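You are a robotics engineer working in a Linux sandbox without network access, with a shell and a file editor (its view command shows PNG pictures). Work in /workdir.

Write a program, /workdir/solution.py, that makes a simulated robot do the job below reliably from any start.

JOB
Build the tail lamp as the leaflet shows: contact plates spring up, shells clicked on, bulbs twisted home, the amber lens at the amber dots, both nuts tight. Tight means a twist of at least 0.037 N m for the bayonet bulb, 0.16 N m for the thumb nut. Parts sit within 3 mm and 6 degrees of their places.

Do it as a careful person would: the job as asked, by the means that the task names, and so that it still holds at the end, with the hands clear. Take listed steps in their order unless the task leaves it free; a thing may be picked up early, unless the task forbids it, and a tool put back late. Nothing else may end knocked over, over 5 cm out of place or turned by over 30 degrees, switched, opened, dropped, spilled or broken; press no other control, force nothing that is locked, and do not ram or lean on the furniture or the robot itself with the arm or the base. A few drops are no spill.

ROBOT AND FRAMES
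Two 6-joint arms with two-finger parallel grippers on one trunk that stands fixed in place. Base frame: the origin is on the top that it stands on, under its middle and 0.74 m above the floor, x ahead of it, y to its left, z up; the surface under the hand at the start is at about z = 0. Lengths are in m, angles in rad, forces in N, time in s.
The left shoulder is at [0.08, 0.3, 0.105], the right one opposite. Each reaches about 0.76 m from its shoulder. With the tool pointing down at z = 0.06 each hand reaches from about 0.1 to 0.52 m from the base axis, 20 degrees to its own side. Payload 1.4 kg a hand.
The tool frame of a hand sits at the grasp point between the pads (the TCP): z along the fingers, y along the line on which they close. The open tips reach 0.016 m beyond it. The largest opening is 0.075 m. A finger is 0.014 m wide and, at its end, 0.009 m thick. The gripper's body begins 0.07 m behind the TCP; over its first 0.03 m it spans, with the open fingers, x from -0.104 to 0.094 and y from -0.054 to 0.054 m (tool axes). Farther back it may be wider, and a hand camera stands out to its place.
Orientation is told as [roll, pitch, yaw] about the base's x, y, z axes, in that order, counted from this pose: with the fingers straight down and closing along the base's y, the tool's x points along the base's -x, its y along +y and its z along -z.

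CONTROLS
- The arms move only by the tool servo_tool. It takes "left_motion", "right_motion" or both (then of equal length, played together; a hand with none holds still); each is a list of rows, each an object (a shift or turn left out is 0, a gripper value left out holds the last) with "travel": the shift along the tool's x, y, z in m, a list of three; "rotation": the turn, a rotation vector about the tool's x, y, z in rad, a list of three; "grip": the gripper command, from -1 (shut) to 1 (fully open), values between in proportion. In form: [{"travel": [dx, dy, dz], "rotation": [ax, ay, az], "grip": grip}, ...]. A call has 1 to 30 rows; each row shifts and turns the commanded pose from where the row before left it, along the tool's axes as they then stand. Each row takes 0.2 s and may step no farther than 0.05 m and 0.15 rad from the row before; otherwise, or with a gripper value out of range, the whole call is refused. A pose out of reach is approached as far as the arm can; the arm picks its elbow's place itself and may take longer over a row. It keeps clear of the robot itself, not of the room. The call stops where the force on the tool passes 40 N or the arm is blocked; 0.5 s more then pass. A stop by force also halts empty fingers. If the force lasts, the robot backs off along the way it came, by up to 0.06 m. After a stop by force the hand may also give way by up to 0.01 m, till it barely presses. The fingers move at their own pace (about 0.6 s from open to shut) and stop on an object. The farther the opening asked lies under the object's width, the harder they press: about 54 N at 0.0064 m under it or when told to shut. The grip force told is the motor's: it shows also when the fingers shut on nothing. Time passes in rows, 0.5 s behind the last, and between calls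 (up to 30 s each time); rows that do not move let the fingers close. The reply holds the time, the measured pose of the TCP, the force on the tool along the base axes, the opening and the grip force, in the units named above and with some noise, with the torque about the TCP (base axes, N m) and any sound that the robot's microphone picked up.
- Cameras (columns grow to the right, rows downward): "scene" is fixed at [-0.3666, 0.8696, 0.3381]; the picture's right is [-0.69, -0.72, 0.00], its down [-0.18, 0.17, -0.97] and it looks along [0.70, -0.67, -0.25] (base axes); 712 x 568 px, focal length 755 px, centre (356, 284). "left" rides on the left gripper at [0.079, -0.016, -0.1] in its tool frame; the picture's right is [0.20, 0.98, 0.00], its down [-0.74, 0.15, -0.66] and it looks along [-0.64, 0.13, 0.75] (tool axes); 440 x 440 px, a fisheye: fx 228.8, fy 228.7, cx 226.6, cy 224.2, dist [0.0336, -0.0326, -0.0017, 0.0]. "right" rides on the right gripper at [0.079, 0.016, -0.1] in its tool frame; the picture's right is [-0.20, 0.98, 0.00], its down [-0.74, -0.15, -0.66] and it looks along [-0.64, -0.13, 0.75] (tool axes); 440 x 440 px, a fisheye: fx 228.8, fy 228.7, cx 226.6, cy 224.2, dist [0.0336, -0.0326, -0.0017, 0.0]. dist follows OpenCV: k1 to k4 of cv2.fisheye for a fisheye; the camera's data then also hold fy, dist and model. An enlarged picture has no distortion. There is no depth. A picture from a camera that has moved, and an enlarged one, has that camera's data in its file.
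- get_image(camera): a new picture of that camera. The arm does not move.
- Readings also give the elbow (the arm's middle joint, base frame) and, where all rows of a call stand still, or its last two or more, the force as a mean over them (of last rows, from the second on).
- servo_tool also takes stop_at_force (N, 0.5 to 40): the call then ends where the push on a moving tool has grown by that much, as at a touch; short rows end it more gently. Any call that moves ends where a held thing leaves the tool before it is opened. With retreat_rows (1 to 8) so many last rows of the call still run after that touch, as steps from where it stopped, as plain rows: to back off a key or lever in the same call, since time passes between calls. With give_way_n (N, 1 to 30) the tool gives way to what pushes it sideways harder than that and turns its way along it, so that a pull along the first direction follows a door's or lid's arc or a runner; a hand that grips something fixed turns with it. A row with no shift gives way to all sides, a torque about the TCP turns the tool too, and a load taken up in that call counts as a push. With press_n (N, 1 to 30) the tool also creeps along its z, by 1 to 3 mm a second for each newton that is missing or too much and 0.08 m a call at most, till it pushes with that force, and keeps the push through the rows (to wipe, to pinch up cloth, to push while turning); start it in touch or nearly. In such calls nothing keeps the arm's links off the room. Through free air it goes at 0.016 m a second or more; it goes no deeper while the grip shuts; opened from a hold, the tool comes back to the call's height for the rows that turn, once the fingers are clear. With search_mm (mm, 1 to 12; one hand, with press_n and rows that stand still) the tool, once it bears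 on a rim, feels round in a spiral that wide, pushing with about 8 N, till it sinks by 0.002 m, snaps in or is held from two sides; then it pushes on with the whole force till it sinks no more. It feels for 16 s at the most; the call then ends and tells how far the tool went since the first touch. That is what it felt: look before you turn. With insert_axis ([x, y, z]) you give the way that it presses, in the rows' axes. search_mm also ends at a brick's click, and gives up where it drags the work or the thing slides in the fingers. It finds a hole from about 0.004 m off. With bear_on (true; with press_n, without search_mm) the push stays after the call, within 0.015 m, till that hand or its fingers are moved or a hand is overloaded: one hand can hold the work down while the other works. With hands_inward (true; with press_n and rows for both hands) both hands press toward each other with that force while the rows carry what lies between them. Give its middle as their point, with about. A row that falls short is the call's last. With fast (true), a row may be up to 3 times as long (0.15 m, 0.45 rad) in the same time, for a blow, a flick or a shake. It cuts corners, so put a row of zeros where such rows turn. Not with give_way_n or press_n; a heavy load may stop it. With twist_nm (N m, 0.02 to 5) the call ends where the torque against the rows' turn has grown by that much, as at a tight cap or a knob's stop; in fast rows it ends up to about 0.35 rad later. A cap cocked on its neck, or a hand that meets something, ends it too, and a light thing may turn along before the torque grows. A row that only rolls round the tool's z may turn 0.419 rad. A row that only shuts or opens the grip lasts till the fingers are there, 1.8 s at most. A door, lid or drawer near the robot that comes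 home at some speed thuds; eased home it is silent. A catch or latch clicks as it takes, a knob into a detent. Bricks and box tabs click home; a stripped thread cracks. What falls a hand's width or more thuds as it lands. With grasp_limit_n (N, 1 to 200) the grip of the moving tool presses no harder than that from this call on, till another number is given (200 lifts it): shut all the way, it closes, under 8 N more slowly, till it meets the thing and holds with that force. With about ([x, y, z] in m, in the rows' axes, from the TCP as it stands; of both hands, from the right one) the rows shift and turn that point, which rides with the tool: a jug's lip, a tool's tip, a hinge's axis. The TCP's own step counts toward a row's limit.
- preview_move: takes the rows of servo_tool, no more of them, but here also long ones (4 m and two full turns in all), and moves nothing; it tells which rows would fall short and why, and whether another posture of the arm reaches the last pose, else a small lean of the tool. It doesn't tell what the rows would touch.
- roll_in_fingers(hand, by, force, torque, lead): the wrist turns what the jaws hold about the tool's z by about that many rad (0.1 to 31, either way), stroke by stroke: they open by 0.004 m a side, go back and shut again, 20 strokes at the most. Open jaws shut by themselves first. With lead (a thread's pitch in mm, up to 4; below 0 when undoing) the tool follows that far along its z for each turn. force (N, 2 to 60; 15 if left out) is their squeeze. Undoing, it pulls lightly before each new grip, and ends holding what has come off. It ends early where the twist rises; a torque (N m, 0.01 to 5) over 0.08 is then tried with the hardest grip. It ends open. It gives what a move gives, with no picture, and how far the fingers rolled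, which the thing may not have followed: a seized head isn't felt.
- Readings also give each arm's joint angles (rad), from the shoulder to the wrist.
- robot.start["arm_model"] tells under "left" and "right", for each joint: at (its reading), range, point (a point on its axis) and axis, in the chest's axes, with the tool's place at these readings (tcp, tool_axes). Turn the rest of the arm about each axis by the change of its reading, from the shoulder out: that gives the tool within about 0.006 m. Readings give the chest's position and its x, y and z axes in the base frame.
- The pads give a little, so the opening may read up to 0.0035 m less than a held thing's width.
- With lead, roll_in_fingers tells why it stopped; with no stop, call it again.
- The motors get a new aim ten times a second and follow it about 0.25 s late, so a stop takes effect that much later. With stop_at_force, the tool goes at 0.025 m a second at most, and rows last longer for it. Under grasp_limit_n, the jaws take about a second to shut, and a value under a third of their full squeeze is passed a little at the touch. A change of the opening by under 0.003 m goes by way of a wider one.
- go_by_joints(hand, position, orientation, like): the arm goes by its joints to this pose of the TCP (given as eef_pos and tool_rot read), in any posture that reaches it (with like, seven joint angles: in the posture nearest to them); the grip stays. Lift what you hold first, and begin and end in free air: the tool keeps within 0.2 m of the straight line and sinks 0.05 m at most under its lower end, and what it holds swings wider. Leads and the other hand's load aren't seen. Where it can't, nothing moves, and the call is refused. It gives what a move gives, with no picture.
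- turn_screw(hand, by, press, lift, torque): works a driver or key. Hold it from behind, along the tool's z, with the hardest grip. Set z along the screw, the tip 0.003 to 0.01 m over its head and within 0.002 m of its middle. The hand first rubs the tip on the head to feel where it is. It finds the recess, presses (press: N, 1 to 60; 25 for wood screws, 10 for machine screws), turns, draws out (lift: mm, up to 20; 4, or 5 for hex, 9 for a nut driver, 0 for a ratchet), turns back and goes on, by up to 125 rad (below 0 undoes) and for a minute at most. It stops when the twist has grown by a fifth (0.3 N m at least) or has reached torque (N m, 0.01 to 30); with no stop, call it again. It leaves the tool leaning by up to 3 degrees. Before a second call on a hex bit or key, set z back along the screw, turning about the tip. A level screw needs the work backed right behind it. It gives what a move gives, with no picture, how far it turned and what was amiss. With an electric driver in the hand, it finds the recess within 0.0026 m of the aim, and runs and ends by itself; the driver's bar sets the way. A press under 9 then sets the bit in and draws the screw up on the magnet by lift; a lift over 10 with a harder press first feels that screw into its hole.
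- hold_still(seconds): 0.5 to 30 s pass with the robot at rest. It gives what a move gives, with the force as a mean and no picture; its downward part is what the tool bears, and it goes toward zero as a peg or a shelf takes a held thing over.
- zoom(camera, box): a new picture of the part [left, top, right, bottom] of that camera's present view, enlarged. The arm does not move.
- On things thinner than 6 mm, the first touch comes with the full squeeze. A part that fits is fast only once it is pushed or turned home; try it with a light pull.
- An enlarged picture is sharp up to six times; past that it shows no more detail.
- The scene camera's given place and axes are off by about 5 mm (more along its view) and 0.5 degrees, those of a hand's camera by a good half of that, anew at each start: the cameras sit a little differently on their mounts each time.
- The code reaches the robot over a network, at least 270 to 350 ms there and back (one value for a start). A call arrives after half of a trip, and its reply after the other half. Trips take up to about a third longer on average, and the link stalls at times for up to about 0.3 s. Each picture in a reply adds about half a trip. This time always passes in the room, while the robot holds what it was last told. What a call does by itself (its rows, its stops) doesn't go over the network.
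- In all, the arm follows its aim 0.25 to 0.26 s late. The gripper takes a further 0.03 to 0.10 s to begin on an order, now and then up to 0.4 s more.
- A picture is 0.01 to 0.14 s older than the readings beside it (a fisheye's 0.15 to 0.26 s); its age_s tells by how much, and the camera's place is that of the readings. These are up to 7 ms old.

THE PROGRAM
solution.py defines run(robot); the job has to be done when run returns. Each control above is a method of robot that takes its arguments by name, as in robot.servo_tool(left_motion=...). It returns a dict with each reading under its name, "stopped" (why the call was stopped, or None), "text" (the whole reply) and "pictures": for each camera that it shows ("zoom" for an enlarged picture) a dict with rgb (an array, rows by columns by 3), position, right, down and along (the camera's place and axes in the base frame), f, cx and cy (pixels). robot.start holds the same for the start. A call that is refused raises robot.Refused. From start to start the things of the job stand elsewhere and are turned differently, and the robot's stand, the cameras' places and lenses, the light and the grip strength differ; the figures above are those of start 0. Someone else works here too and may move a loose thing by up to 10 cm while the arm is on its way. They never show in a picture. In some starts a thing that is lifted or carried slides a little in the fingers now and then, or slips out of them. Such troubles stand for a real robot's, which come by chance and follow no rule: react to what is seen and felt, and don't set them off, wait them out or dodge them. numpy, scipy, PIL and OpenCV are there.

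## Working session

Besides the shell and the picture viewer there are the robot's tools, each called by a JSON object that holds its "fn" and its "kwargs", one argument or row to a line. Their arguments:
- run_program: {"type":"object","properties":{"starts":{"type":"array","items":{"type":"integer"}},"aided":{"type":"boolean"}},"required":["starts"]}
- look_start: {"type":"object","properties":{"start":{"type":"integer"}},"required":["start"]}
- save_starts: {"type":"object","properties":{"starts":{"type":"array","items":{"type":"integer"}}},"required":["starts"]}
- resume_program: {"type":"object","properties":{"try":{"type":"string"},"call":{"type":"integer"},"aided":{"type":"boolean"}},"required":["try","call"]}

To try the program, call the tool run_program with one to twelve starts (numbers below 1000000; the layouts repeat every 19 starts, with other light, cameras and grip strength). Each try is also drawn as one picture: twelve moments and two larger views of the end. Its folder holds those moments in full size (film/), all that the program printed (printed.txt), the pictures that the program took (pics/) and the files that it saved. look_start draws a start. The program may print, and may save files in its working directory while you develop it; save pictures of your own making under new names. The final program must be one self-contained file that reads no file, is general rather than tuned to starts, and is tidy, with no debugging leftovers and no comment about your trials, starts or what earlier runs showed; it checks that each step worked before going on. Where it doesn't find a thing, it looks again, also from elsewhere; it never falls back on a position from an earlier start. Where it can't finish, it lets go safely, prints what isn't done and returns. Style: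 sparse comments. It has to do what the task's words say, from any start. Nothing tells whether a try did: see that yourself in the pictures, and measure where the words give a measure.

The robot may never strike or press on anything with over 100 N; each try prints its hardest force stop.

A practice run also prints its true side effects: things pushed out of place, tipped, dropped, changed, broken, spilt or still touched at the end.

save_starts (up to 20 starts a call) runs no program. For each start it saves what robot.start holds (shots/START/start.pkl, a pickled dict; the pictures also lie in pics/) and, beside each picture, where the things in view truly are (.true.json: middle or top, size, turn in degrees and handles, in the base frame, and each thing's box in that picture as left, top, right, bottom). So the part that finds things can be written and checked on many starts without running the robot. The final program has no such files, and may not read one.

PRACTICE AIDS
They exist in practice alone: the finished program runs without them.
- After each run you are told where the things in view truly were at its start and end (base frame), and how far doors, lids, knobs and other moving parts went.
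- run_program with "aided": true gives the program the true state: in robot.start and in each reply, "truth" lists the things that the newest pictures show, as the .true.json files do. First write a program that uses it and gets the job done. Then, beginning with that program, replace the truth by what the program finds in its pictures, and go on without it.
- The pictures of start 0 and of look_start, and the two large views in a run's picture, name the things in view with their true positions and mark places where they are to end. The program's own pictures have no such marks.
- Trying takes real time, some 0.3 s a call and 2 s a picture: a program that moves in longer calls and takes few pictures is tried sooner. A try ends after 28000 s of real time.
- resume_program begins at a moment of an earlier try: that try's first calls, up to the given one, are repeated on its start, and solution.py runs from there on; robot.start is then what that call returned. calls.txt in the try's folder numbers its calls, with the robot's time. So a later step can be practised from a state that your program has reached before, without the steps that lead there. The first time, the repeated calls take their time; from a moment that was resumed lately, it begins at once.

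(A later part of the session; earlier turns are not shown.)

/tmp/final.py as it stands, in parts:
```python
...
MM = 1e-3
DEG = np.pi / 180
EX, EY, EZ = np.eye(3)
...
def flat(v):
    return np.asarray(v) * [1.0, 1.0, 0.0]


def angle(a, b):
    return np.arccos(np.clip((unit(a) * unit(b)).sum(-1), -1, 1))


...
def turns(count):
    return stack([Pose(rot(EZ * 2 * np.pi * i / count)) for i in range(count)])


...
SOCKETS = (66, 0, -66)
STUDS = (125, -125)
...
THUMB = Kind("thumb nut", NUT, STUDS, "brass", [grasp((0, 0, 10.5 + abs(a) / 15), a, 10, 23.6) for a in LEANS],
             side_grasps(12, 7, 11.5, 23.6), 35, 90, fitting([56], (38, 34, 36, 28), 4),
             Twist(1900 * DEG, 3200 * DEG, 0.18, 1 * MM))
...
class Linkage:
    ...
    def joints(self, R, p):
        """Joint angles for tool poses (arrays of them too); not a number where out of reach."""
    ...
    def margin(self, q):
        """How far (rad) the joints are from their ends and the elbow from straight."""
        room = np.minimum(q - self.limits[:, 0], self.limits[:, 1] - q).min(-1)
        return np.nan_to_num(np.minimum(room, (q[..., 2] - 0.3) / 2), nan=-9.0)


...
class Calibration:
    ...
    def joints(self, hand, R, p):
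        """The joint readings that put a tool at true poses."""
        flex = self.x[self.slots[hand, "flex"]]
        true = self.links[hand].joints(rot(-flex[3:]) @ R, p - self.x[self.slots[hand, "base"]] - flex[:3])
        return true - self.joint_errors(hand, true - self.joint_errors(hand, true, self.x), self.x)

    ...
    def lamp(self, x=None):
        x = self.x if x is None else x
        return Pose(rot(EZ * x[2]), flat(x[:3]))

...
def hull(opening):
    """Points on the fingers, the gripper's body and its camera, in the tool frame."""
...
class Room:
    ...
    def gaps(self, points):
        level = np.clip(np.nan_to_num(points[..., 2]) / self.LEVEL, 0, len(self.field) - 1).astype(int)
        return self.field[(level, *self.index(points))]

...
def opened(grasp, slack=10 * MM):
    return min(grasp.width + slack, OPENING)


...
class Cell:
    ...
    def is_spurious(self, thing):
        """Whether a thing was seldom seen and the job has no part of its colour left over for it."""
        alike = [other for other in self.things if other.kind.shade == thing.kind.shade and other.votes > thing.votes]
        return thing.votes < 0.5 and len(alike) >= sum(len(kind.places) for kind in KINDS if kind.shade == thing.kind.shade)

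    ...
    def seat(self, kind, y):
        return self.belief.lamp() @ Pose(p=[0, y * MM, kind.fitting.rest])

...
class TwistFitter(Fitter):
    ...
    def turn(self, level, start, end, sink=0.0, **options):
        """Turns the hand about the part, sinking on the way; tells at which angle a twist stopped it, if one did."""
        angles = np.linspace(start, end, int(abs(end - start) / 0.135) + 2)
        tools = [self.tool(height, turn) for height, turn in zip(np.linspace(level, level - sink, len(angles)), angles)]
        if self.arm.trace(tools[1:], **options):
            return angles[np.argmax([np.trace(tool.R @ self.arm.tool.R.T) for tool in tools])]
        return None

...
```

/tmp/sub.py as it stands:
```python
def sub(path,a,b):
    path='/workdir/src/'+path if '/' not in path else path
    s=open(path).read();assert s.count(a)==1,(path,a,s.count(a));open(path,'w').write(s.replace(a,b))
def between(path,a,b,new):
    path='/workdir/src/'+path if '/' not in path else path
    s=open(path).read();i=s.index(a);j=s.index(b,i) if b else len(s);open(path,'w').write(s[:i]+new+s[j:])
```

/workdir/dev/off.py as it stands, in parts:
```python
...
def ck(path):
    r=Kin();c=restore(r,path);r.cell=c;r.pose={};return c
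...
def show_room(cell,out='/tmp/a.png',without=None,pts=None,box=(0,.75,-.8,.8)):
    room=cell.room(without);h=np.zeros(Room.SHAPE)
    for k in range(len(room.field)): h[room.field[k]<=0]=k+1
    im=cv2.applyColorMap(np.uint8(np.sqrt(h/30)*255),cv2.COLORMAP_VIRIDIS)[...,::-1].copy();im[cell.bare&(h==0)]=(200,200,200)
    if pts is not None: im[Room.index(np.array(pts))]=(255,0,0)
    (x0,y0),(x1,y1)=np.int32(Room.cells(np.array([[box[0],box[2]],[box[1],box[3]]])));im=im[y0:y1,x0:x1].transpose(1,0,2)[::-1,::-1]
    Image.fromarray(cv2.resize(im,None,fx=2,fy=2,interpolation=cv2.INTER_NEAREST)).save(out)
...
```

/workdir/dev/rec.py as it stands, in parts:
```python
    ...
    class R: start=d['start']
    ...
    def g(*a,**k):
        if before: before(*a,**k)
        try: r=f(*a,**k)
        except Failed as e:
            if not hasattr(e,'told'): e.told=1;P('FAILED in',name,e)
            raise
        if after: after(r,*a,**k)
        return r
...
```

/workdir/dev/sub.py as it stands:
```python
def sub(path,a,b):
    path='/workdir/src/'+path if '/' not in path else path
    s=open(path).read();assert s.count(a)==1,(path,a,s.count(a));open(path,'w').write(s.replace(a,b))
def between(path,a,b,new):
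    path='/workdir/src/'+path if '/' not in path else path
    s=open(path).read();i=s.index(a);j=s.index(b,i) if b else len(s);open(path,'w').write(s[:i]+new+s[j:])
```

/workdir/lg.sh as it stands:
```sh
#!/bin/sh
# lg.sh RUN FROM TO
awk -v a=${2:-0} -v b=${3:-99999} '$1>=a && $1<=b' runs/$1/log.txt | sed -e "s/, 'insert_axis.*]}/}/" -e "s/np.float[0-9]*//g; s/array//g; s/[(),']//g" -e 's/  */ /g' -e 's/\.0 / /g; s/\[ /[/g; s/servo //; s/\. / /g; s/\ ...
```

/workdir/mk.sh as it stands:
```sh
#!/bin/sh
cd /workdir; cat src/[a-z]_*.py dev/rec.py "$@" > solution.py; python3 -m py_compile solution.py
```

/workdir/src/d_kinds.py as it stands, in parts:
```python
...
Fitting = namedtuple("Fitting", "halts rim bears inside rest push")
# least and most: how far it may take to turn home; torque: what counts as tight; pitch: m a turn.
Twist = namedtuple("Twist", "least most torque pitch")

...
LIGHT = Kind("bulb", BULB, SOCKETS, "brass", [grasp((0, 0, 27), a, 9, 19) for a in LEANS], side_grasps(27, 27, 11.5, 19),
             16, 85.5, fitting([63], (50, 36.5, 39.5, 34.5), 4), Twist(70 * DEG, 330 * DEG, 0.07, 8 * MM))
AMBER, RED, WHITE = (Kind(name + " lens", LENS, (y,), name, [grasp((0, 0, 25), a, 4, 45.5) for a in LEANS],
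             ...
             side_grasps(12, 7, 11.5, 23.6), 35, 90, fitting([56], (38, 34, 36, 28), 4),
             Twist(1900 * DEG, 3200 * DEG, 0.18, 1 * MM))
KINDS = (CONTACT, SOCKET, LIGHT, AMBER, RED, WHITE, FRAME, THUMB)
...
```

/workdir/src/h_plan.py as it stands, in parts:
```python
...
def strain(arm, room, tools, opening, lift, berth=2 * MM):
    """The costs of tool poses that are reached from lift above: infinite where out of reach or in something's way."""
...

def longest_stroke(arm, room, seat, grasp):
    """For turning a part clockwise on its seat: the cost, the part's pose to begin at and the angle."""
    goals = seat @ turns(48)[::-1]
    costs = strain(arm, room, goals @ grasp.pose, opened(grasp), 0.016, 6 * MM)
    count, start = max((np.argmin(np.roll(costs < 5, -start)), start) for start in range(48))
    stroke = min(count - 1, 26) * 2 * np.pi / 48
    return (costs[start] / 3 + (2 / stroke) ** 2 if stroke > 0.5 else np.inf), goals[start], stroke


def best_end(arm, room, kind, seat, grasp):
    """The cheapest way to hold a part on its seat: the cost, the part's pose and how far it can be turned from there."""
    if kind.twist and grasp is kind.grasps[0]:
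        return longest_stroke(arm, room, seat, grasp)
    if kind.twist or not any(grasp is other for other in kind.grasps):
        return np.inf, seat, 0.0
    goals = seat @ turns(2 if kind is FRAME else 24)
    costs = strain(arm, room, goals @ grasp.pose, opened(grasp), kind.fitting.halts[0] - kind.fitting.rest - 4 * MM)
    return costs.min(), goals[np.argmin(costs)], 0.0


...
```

```bash
cd /workdir; cat > dev/m49.py <<'E'
exec(open('/workdir/dev/off.py').read())
np.set_printoptions(precision=0,linewidth=250)
for st,y,h in((16,125,0),(16,-125,0),(2,125,1),(2,-125,1),(8,125,0)):
  try: c=ck(f'028_start{st}/ck_bezel0.pkl')
  except Exception as e: print(st,e);continue
  room=c.room();g=THUMB.grasps[0];arm=c.arms[h];seat=c.seat(THUMB,y);tools=seat@turns(48)[::-1]@g.pose
  q=arm.joints(tools.R,tools.p);o=np.argsort(q[:,5]);o=o[np.abs(q[o,5])<2.05]
  print(st,y);print('J6   ',np.degrees(q[o,5]));print('flare',np.degrees(angle(-tools.R[o,:,0],c.belief.lamp().p-flat(seat.p))));print('marg ',np.degrees(np.minimum(*[arm.link.margin(arm.joints(tools.R,tools.p+EZ*u)) for u in(0,.016)])[o]).clip(-9))
  for sl in(0,10):
    cs=hull(opened(g,sl*MM));pts=cs@tools.R.transpose(0,2,1)+tools.p[:,None];print('gap%2d'%sl,(room.gaps(pts)[o][:,cs[:,2]<=0].min(1)/MM))
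E
python3 dev/m49.py; for s in 2 16; do ./lg.sh 028_start$s 0 999 | grep -E "take thumb|>> (pressed|entered|stroke|STUCK)|Tz-?[01]\.[3-9]|Tz-?1" | grep -A12 "take thumb" | cut -c1-120 | head -32; done
```

```text
16 125
J6    [-117. -109. -101.  -94.  -86.  -79.  -72.  -65.  -58.  -51.  -44.  -37.  -31.  -24.  -17.  -11.   -4.    2.    9.   15.   22.   29.   35.   42.   49.   56.   63.   70.   77.   85.   92.  100.  108.  116.]
flare [142. 150. 157. 165. 172. 180. 172. 165. 157. 150. 142. 135. 127. 120. 112. 105.  97.  90.  83.  75.  68.  60.  53.  45.  38.  30.  23.  15.   8.   0.   8.  15.  23.  30.]
marg  [ 1.  9. 17. 24. 27. 27. 26. 26. 26. 26. 26. 25. 25. 25. 25. 25. 25. 25. 25. 25. 25. 25. 25. 26. 26. 26. 26. 27. 27. 27. 26. 18. 10.  2.]
gap 0 [16. 20. 24. 28. 28. 31. 28. 27. 22. 18. 15. 11. 10.  7.  5.  2.  2.  5.  7.  7.  5.  2.  2.  2.  2.  2. -5. -8. -4.  2. -5. -8. -7. -2.]
gap10 [15. 22. 26. 28. 34. 34. 33. 30. 26. 20. 15. 11.  5.  4.  2. -2. -2.  2.  2.  4.  2. -2. -2.  2. -2. -4. -8. -7. -2.  4. -2. -5. -8. -4.]
16 -125
J6    [-115. -107. -100.  -92.  -85.  -77.  -70.  -63.  -56.  -49.  -42.  -35.  -28.  -22.  -15.   -8.   -1.    5.   12.   19.   26.   32.   39.   46.   53.   60.   67.   75.   82.   89.   97.  105.  113.]
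flare [  8.  15.  23.  30.  38.  45.  53.  60.  68.  75.  83.  90.  97. 105. 112. 120. 127. 135. 142. 150. 157. 165. 172. 180. 172. 165. 157. 150. 142. 135. 127. 120. 112.]
marg  [ 3. 11. 18. 23. 22. 22. 21. 20. 20. 19. 19. 18. 18. 18. 17. 17. 17. 17. 17. 18. 18. 18. 19. 19. 20. 21. 21. 22. 22. 23. 21. 13.  5.]
gap 0 [-3. -8. -5. -2.  2.  4.  2.  2.  5.  7.  5.  4.  4.  4.  4.  5.  7. 13. 18. 22. 26. 28. 28. 28. 28. 28. 24. 20. 15. 11.  9.  4.  4.]
gap10 [ 2. -7. -8. -5. -3. -2. -2. -2. -2.  3.  3. -2. -2. -2. -2.  5.  7. 13. 18. 21. 25. 31. 33. 34. 34. 29. 25. 21. 15. 11.  7.  3. -2.]
2 125
J6    [-113. -105.  -97.  -90.  -82.  -75.  -68.  -61.  -54.  -47.  -40.  -33.  -26.  -20.  -13.   -6.    0.    7.   14.   20.   27.   34.   40.   47.   54.   61.   68.   75.   83.   90.   98.  105.  113.]
flare [127. 135. 142. 150. 157. 165. 172. 180. 172. 165. 157. 150. 142. 135. 127. 120. 112. 105.  97.  90.  83.  75.  68.  60.  53.  45.  38.  30.  23.  15.   8.   0.   8.]
marg  [ 5. 13. 21. 22. 22. 21. 21. 21. 20. 20. 19. 19. 19. 19. 18. 18. 18. 18. 18. 19. 19. 19. 19. 20. 20. 21. 21. 21. 22. 22. 20. 13.  5.]
gap 0 [ 9. 11. 15. 18. 22. 27. 31. 31. 28. 28. 27. 20. 16. 15. 11.  7.  4.  4.  4.  4.  5.  9.  5.  4.  4.  4.  4.  2. -2. -4. -3. -2. -2.]
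gap10 [ 5.  9. 15. 20. 26. 30. 33. 34. 33. 30. 28. 24. 20. 11.  9.  5.  3. -2. -2. -2.  3.  4.  3. -2. -2.  2.  2. -4. -7. -7. -2.  4.  2.]
2 -125
J6    [-111. -104.  -96.  -88.  -81.  -74.  -66.  -59.  -52.  -45.  -39.  -32.  -25.  -18.  -12.   -5.    2.    8.   15.   22.   28.   35.   42.   49.   56.   63.   70.   77.   84.   92.   99.  107.  115.]
flare [  8.   0.   8.  15.  23.  30.  38.  45.  53.  60.  68.  75.  83.  90.  97. 105. 112. 120. 127. 135. 142. 150. 157. 165. 172. 180. 172. 165. 157. 150. 142. 135. 127.]
marg  [ 7. 14. 22. 22. 22. 21. 21. 21. 20. 20. 19. 19. 19. 19. 18. 18. 18. 18. 18. 19. 19. 19. 19. 20. 20. 21. 21. 21. 22. 22. 19. 11.  3.]
gap 0 [-4.  2. -5. -8. -4.  2.  2.  2.  2.  2.  4.  7.  5.  2.  2.  2.  3.  7.  8. 13. 15. 20. 24. 28. 28. 28. 28. 25. 22. 18. 15. 11.  7.]
gap10 [  2.   3.  -3.  -7. -10.  -4.  -2.  -2.  -2.  -2.   2.   2.   2.  -2.  -2.  -2.   2.   3.   7.  11.  15.  22.  26.  30.  33.  34.  33.  28.  22.  18.  13.   9.   5.]
8 125
J6    [-111. -103.  -96.  -88.  -81.  -73.  -66.  -59.  -52.  -45.  -38.  -31.  -24.  -18.  -11.   -4.    2.    9.   16.   22.   29.   36.   43.   50.   57.   64.   71.   78.   85.   93.  100.  108.  116.]
flare [180. 172. 165. 157. 150. 142. 135. 127. 120. 112. 105.  97.  90.  83.  75.  68.  60.  53.  45.  38.  30.  23.  15.   8.   0.   8.  15.  23.  30.  38.  45.  53.  60.]
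marg  [ 7. 15. 22. 23. 22. 22. 22. 21. 21. 20. 20. 19. 19. 19. 19. 18. 18. 18. 19. 19. 19. 19. 20. 20. 21. 21. 22. 22. 22. 23. 18. 10.  2.]
gap 0 [31. 31. 28. 22. 20. 16. 13.  9.  5.  4.  3.  2.  4.  8.  9.  4.  4.  3.  3.  3. -2. -3. -7. -4.  2. -3. -7. -5. -3.  3.  4.  3.  3.]
gap10 [34. 33. 30. 26. 22. 15. 11.  8.  4.  2. -2. -3.  2.  3.  3.  2. -2. -2.  2. -2. -3. -9. -8. -3.  5.  2. -5. -9. -4. -2.  2.  2. -2.]
311 ## take thumb nut [253.1 -425.1 7.6] tilt 0 right cost 1.3 lean 0 final
330 >> pressed thumb_nut 125 r est [-0.4 -0.6 31.5] tilt 0 true 0 0 34 38 0
333 >> entered thumb_nut 125 r est [-0.7 -0.2 32.4] tilt 0 true 0 -1 34 38 2
335 >> stroke 195 stop 180 Tz 0.07 off [1.4 -1.4 -1 ]
341 >> stroke 195 stop 180 Tz 0.09 off [0.6 -0.7 -0.4]
347 >> stroke 195 stop 180 Tz 0.06 off [1.3 -1.3 -0.9]
353 >> stroke 195 stop 180 Tz 0.09 off [0.7 -0.7 0.8]
359 >> stroke 195 stop 180 Tz 0.06 off [0.9 -1 -0.6]
365 >> stroke 195 stop 180 Tz 0.05 off [1.1 -1.1 0.2]
371 >> stroke 195 stop 180 Tz 0.15 off [0.2 -1 -0.3]
377 >> stroke 195 stop 180 Tz 0.20 off [1.6 -1.9 -0.4]
383 >> stroke 195 stop 180 Tz 0.13 off [0.3 -0.8 -0.4]
389 >> stroke 195 stop 180 Tz 0.08 off [0.9 -1.2 -0.6]
--
421 ## take thumb nut [402.7 -599.1 7.6] tilt 0 right cost 1.8 lean 0 final
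439 >> pressed thumb_nut -125 r est [-1.1 0 31.8] tilt 0 true -5 2 37 -105 0
441 >> STUCK thumb_nut -125 r est [-0.1 -11.7 33.1] tilt 0 true -3 -8 38 -105 0
448 >> pressed thumb_nut -125 r est [-0.3 0.1 31.8] tilt 0 true -4 2 37 -105 0
453 >> STUCK thumb_nut -125 r est [-1.4 -12.6 31.6] tilt 2 true -4 -9 37 -105 2
460 >> pressed thumb_nut -125 r est [-0.7 0.1 31.5] tilt 0 true -4 2 37 -105 0
465 >> STUCK thumb_nut -125 r est [-1.9 -12.2 33.6] tilt 1 true -4 -8 39 -105 1
472 >> pressed thumb_nut -125 r est [-0.7 -0.3 31.7] tilt 0 true -4 2 37 -105 0
477 >> STUCK thumb_nut -125 r est [-0.9 -11.4 31.8] tilt 2 true -4 -8 36 -104 2
487 ## take thumb nut [368.5 -518.1 7.6] tilt 0 right cost 1.8 lean 0 final
505 >> pressed thumb_nut -125 r est [-0.7 -0 34.5] tilt 0 true -3 0 36 -87 3
507 >> STUCK thumb_nut -125 r est [-0.9 -11.4 35.7] tilt 0 true -2 -11 37 -87 3
514 >> pressed thumb_nut -125 r est [1.1 -0.3 32.4] tilt 0 true -1 0 34 -86 0
519 >> STUCK thumb_nut -125 r est [-1.6 -9.6 35 ] tilt 4 true -2 -7 36 -83 3
527 >> pressed thumb_nut -125 r est [0.8 0.1 32.7] tilt 0 true 0 0 34 -81 0
533 >> entered thumb_nut -125 r est [-0.1 -0.7 33.7] tilt 3 true 0 1 34 -80 2
535 >> stroke 105 stop 82 Tz 0.09 off [-0.4 -2.6 -0.3]
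540 >> stroke 105 stop None Tz 0.10 off [1.2 -0.1 0.3]
220 ## take thumb nut [348.5 1.3 7.6] tilt 0 left cost 2.2 lean 0 final
239 >> pressed thumb_nut 125 l est [0.2 0 34.3] tilt 0 true 2 -3 36 73 2
241 >> STUCK thumb_nut 125 l est [-0.2 10.7 35 ] tilt 1 true 2 7 37 73 2
248 >> pressed thumb_nut 125 l est [-0.6 -0.6 34.3] tilt 0 true 1 -2 36 73 3
253 >> STUCK thumb_nut 125 l est [-1.7 9.9 34.9] tilt 5 true 0 5 36 76 2
261 >> pressed thumb_nut 125 l est [-0.1 -0.6 34.7] tilt 0 true 2 -4 36 75 3
267 >> entered thumb_nut 125 l est [-1.6 2.2 33.3] tilt 3 true 1 -1 34 75 0
269 >> stroke 90 stop None Tz 0.07 off [1.1 1.2 -1.2]
274 >> stroke 90 stop None Tz 0.06 off [-1.7 -0.1 -0.1]
278 >> stroke 90 stop None Tz 0.10 off [-1.7 -0.8 -0.4]
282 >> stroke 90 stop None Tz 0.08 off [-1.5 -0.5 -0.4]
286 >> stroke 90 stop None Tz 0.07 off [-1.1 -0.5 -0.6]
291 >> stroke 90 stop None Tz 0.06 off [-1 -0.3 -0.3]
--
387 ## take thumb nut [391.5 -123.3 7.6] tilt 0 right cost 5.4 lean 0 to [348 -63 0.] 0
406 ## take thumb nut [348.4 -64.6 7.6] tilt 0 left cost 1.3 lean 0 final
428 >> pressed thumb_nut -125 l est [-0.3 -0.3 38.3] tilt 0 true 0 1 40 155 3
430 >> STUCK thumb_nut -125 l est [-1 -11.7 38 ] tilt 0 true 0 -11 39 155 3
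437 >> pressed thumb_nut -125 l est [-1.1 0.1 38 ] tilt 0 true -1 0 40 155 3
442 >> STUCK thumb_nut -125 l est [-1.2 -13.3 37.6] tilt 2 true 0 -13 39 155 5
451 >> pressed thumb_nut -125 l est [-0.3 0.3 38.1] tilt 0 true 0 0 39 155 4
457 >> entered thumb_nut -125 l est [-1.2 -0.7 33.6] tilt 3 true -1 0 34 153 5
459 >> stroke 195 stop None Tz 0.01 off [-1.1 -1.2 -1.3]
462 l 29 t1089 [369.6 84.9 56.3] F [7 -5 5] Tz-0.92 w32.5 
463 l 1 t1091 [369 87.8 56 ] F [5 -5 5] Tz-0.57 w22.4 {grasp_limit_n: 35} 
464 >> stroke 195 stop None Tz 0.01 off [-2.7 -1.7 1.5]
466 l 29 t1107 [368.3 84.7 53.8] F [6 -5 7] Tz-1.29 w32 
467 l 1 t1108 [366.8 87.6 53.3] F [5 -4 5] Tz-1.12 w22.7 {grasp_limit_n: 35} 
```

```bash
cd /workdir; python3 - <<'E'
exec(open('/workdir/dev/sub.py').read())
between('h_plan.py','def longest_stroke','    count, start','''def longest_stroke(arm, room, seat, kind):
    """For turning a part clockwise on its seat: the cost, the part's pose to begin at and the angle."""
    goals, grasp = seat @ turns(48)[::-1], kind.grasps[0]
    tools = goals @ grasp.pose
    costs = strain(arm, room, tools, grasp.width, 0.016, -3 * MM)
    costs[angle(tools.R[..., 0], flat(seat.p - arm.belief.lamp().p)) < kind.twist.aside] = np.inf
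''')
sub('h_plan.py','return longest_stroke(arm, room, seat, grasp)','return longest_stroke(arm, room, seat, kind)')
sub('d_kinds.py','''# least and most: how far it may take to turn home; torque: what counts as tight; pitch: m a turn.
Twist = namedtuple("Twist", "least most torque pitch")''','''# least and most: how far it may take to turn home; torque: what counts as tight; pitch: m a turn;
# aside: how far the fingers' broad backs have to point away from the lenses.
Twist = namedtuple("Twist", "least most torque pitch aside")''')
sub('d_kinds.py','0.07, 8 * MM)','0.07, 8 * MM, 0)')
sub('d_kinds.py','0.18, 1 * MM)','0.18, 1 * MM, 71 * DEG)')
E
cat > dev/m49.py <<'E'
exec(open('/workdir/dev/off.py').read())
for path in sorted(glob.glob('/workdir/runs/028_start*/ck_white-66.pkl')):
  c=ck(path[14:]);room=c.room()
  print(path[23:-16],np.round(c.belief.lamp().p*1000),[(y,a.hand[0],'%.1f %d'%(r[0],r[2]/DEG)) for y in STUDS for a in c.arms for r in [longest_stroke(a,room,c.seat(THUMB,y),THUMB)] if np.isfinite(r[0])])
  c=ck(path[14:-15]+'ck_survey.pkl');room=c.room();print('     bulbs',[(y,a.hand[0],'%.1f %d'%(r[0],r[2]/DEG)) for y in SOCKETS for a in c.arms for r in [longest_stroke(a,room,c.seat(LIGHT,y),LIGHT)] if np.isfinite(r[0])])
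E
python3 dev/m49.py
```

```text
(no output)
```

```bash
cd /workdir; ls runs/028_start0/ck_*; sed -i "s/ck_white-66.pkl/ck_lens-66.pkl/; s/path\[14:-15\]/path[14:-14]/; s/path\[23:-16\]/path[23:-15]/" dev/m49.py; python3 dev/m49.py
```

```text
runs/028_start0/ck_lens-66.pkl
runs/028_start0/ck_lens0.pkl
runs/028_start0/ck_lens66.pkl
runs/028_start0/ck_survey.pkl
0 [361. 111.   0.] [(125, 'l', '1.5 119'), (-125, 'l', '0.7 180'), (-125, 'r', '2.0 90')]
     bulbs [(66, 'l', '0.5 195'), (0, 'l', '0.6 195'), (-66, 'l', '0.7 195')]
1 [352. 154.   0.] [(125, 'l', '1.2 127'), (-125, 'l', '0.7 180'), (-125, 'r', '2.5 82')]
     bulbs [(66, 'l', '0.8 195'), (0, 'l', '0.6 195'), (-66, 'l', '0.7 195')]
11 [ 346. -302.   -0.] [(125, 'r', '0.9 157'), (-125, 'r', '0.8 157')]
     bulbs [(66, 'r', '0.6 195'), (0, 'r', '0.5 195'), (-66, 'r', '1.0 195')]
13 [ 350. -301.   -0.] [(125, 'r', '0.9 157'), (-125, 'r', '0.8 157')]
     bulbs [(66, 'r', '0.7 195'), (0, 'r', '0.5 195'), (-66, 'r', '1.0 195')]
15 [355. 103.   0.] [(125, 'l', '1.4 119'), (-125, 'l', '0.7 180'), (-125, 'r', '1.9 90')]
     bulbs [(66, 'l', '0.9 195'), (0, 'l', '0.5 195'), (-66, 'l', '0.6 195'), (-66, 'r', '6.8 45')]
16 [362. 211.   0.] [(125, 'l', '1.1 135'), (-125, 'l', '0.7 172')]
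     bulbs [(66, 'l', '0.7 195'), (0, 'l', '0.6 195'), (-66, 'l', '0.8 195')]
17 [307. 151.  -0.] [(125, 'l', '1.2 127'), (-125, 'l', '0.7 180'), (-125, 'r', '2.6 75')]
     bulbs [(66, 'l', '0.8 195'), (0, 'l', '0.7 195'), (-66, 'l', '0.5 195'), (-66, 'r', '9.5 37')]
2 [ 371. -296.    0.] [(125, 'r', '1.1 157'), (-125, 'r', '0.8 157')]
     bulbs [(66, 'r', '0.9 195'), (0, 'r', '0.6 195'), (-66, 'r', '0.5 195')]
5 [359. 101.   0.] [(125, 'l', '1.3 119'), (-125, 'l', '2.1 97'), (-125, 'r', '1.9 90')]
     bulbs []
7 [ 324. -240.    0.] [(125, 'r', '1.0 165'), (-125, 'r', '0.8 157')]
     bulbs [(66, 'r', '0.8 195'), (0, 'r', '0.6 195'), (-66, 'r', '0.5 195')]
8 [364.  -4.  -0.] [(125, 'l', '1.6 105'), (-125, 'r', '1.4 105')]
     bulbs [(66, 'l', '0.6 195'), (0, 'l', '3.2 67'), (0, 'r', '2.4 82'), (-66, 'r', '0.8 195')]
9 [ 365. -107.   -0.] [(125, 'l', '2.4 90'), (125, 'r', '2.5 90'), (-125, 'r', '1.2 119')]
     bulbs [(66, 'r', '0.6 195'), (0, 'r', '0.6 195'), (-66, 'r', '0.7 195')]
```

```bash
cd /workdir; cat > /tmp/a.py <<'E'
exec(open('/workdir/dev/off.py').read())
c=ck('028_start5/ck_survey.pkl');show_room(c);print(c.belief.lamp().p,[(t.kind.name,np.round(t.middle*1000),round(t.votes,2),c.is_spurious(t)) for t in c.things])
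E
python3 /tmp/a.py
```

```text
[0.36 0.1  0.  ] [('bezel', array([360., 101.,  26.]), 1.0, False), ('amber lens', array([358., 167.,  47.]), 1.0, False), ('red lens', array([359., 102.,  47.]), 1.0, False), ('white lens', array([359.,  35.,  47.]), 1.0, False), ('thumb nut', array([359., 226.,  35.]), 1.0, False), ('socket shell', array([330., 308.,  17.]), np.float32(0.92), np.False_), ('socket shell', array([371., 377.,  17.]), np.float32(0.83), np.False_), ('socket shell', array([462., 467.,  17.]), np.float32(0.6), np.False_), ('socket shell', array([327., 267.,  17.]), np.float32(0.21), True), ('bulb', array([210., -57.,  18.]), np.float32(0.82), np.False_), ('bulb', array([ 72., -61.,  18.]), np.float32(0.8), np.False_), ('bulb', array([ 181., -192.,   18.]), np.float32(0.67), np.False_), ('contact plate', array([186., 344.,   3.]), np.float32(0.78), np.False_), ('contact plate', array([240., 287.,   3.]), np.float32(0.78), np.False_), ('contact plate', array([206., 408.,   3.]), np.float32(0.67), np.False_)]
```

View /tmp/a.png

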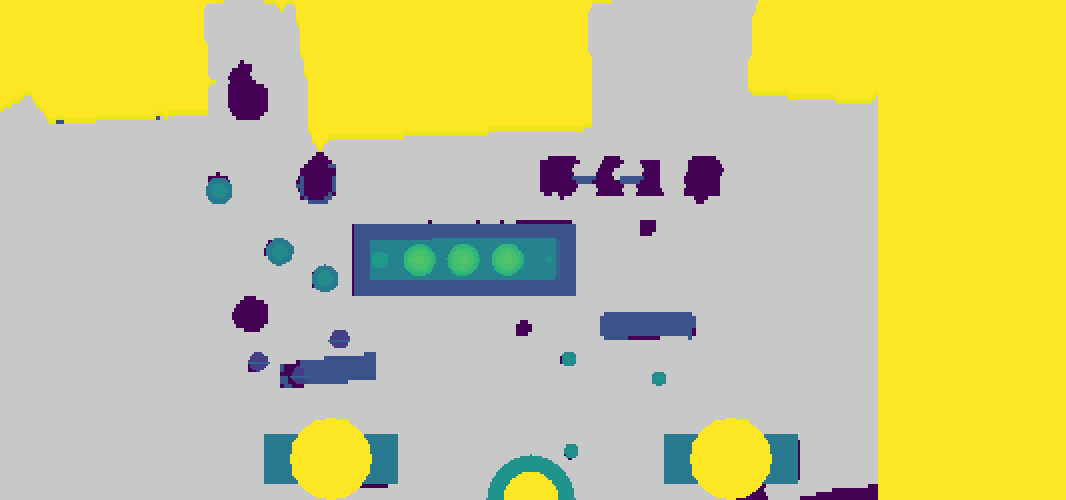

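```bash
cd /workdir; ./mk.sh dev/x29.py; cp -r src old/src_029
```

```text
(no output)
```

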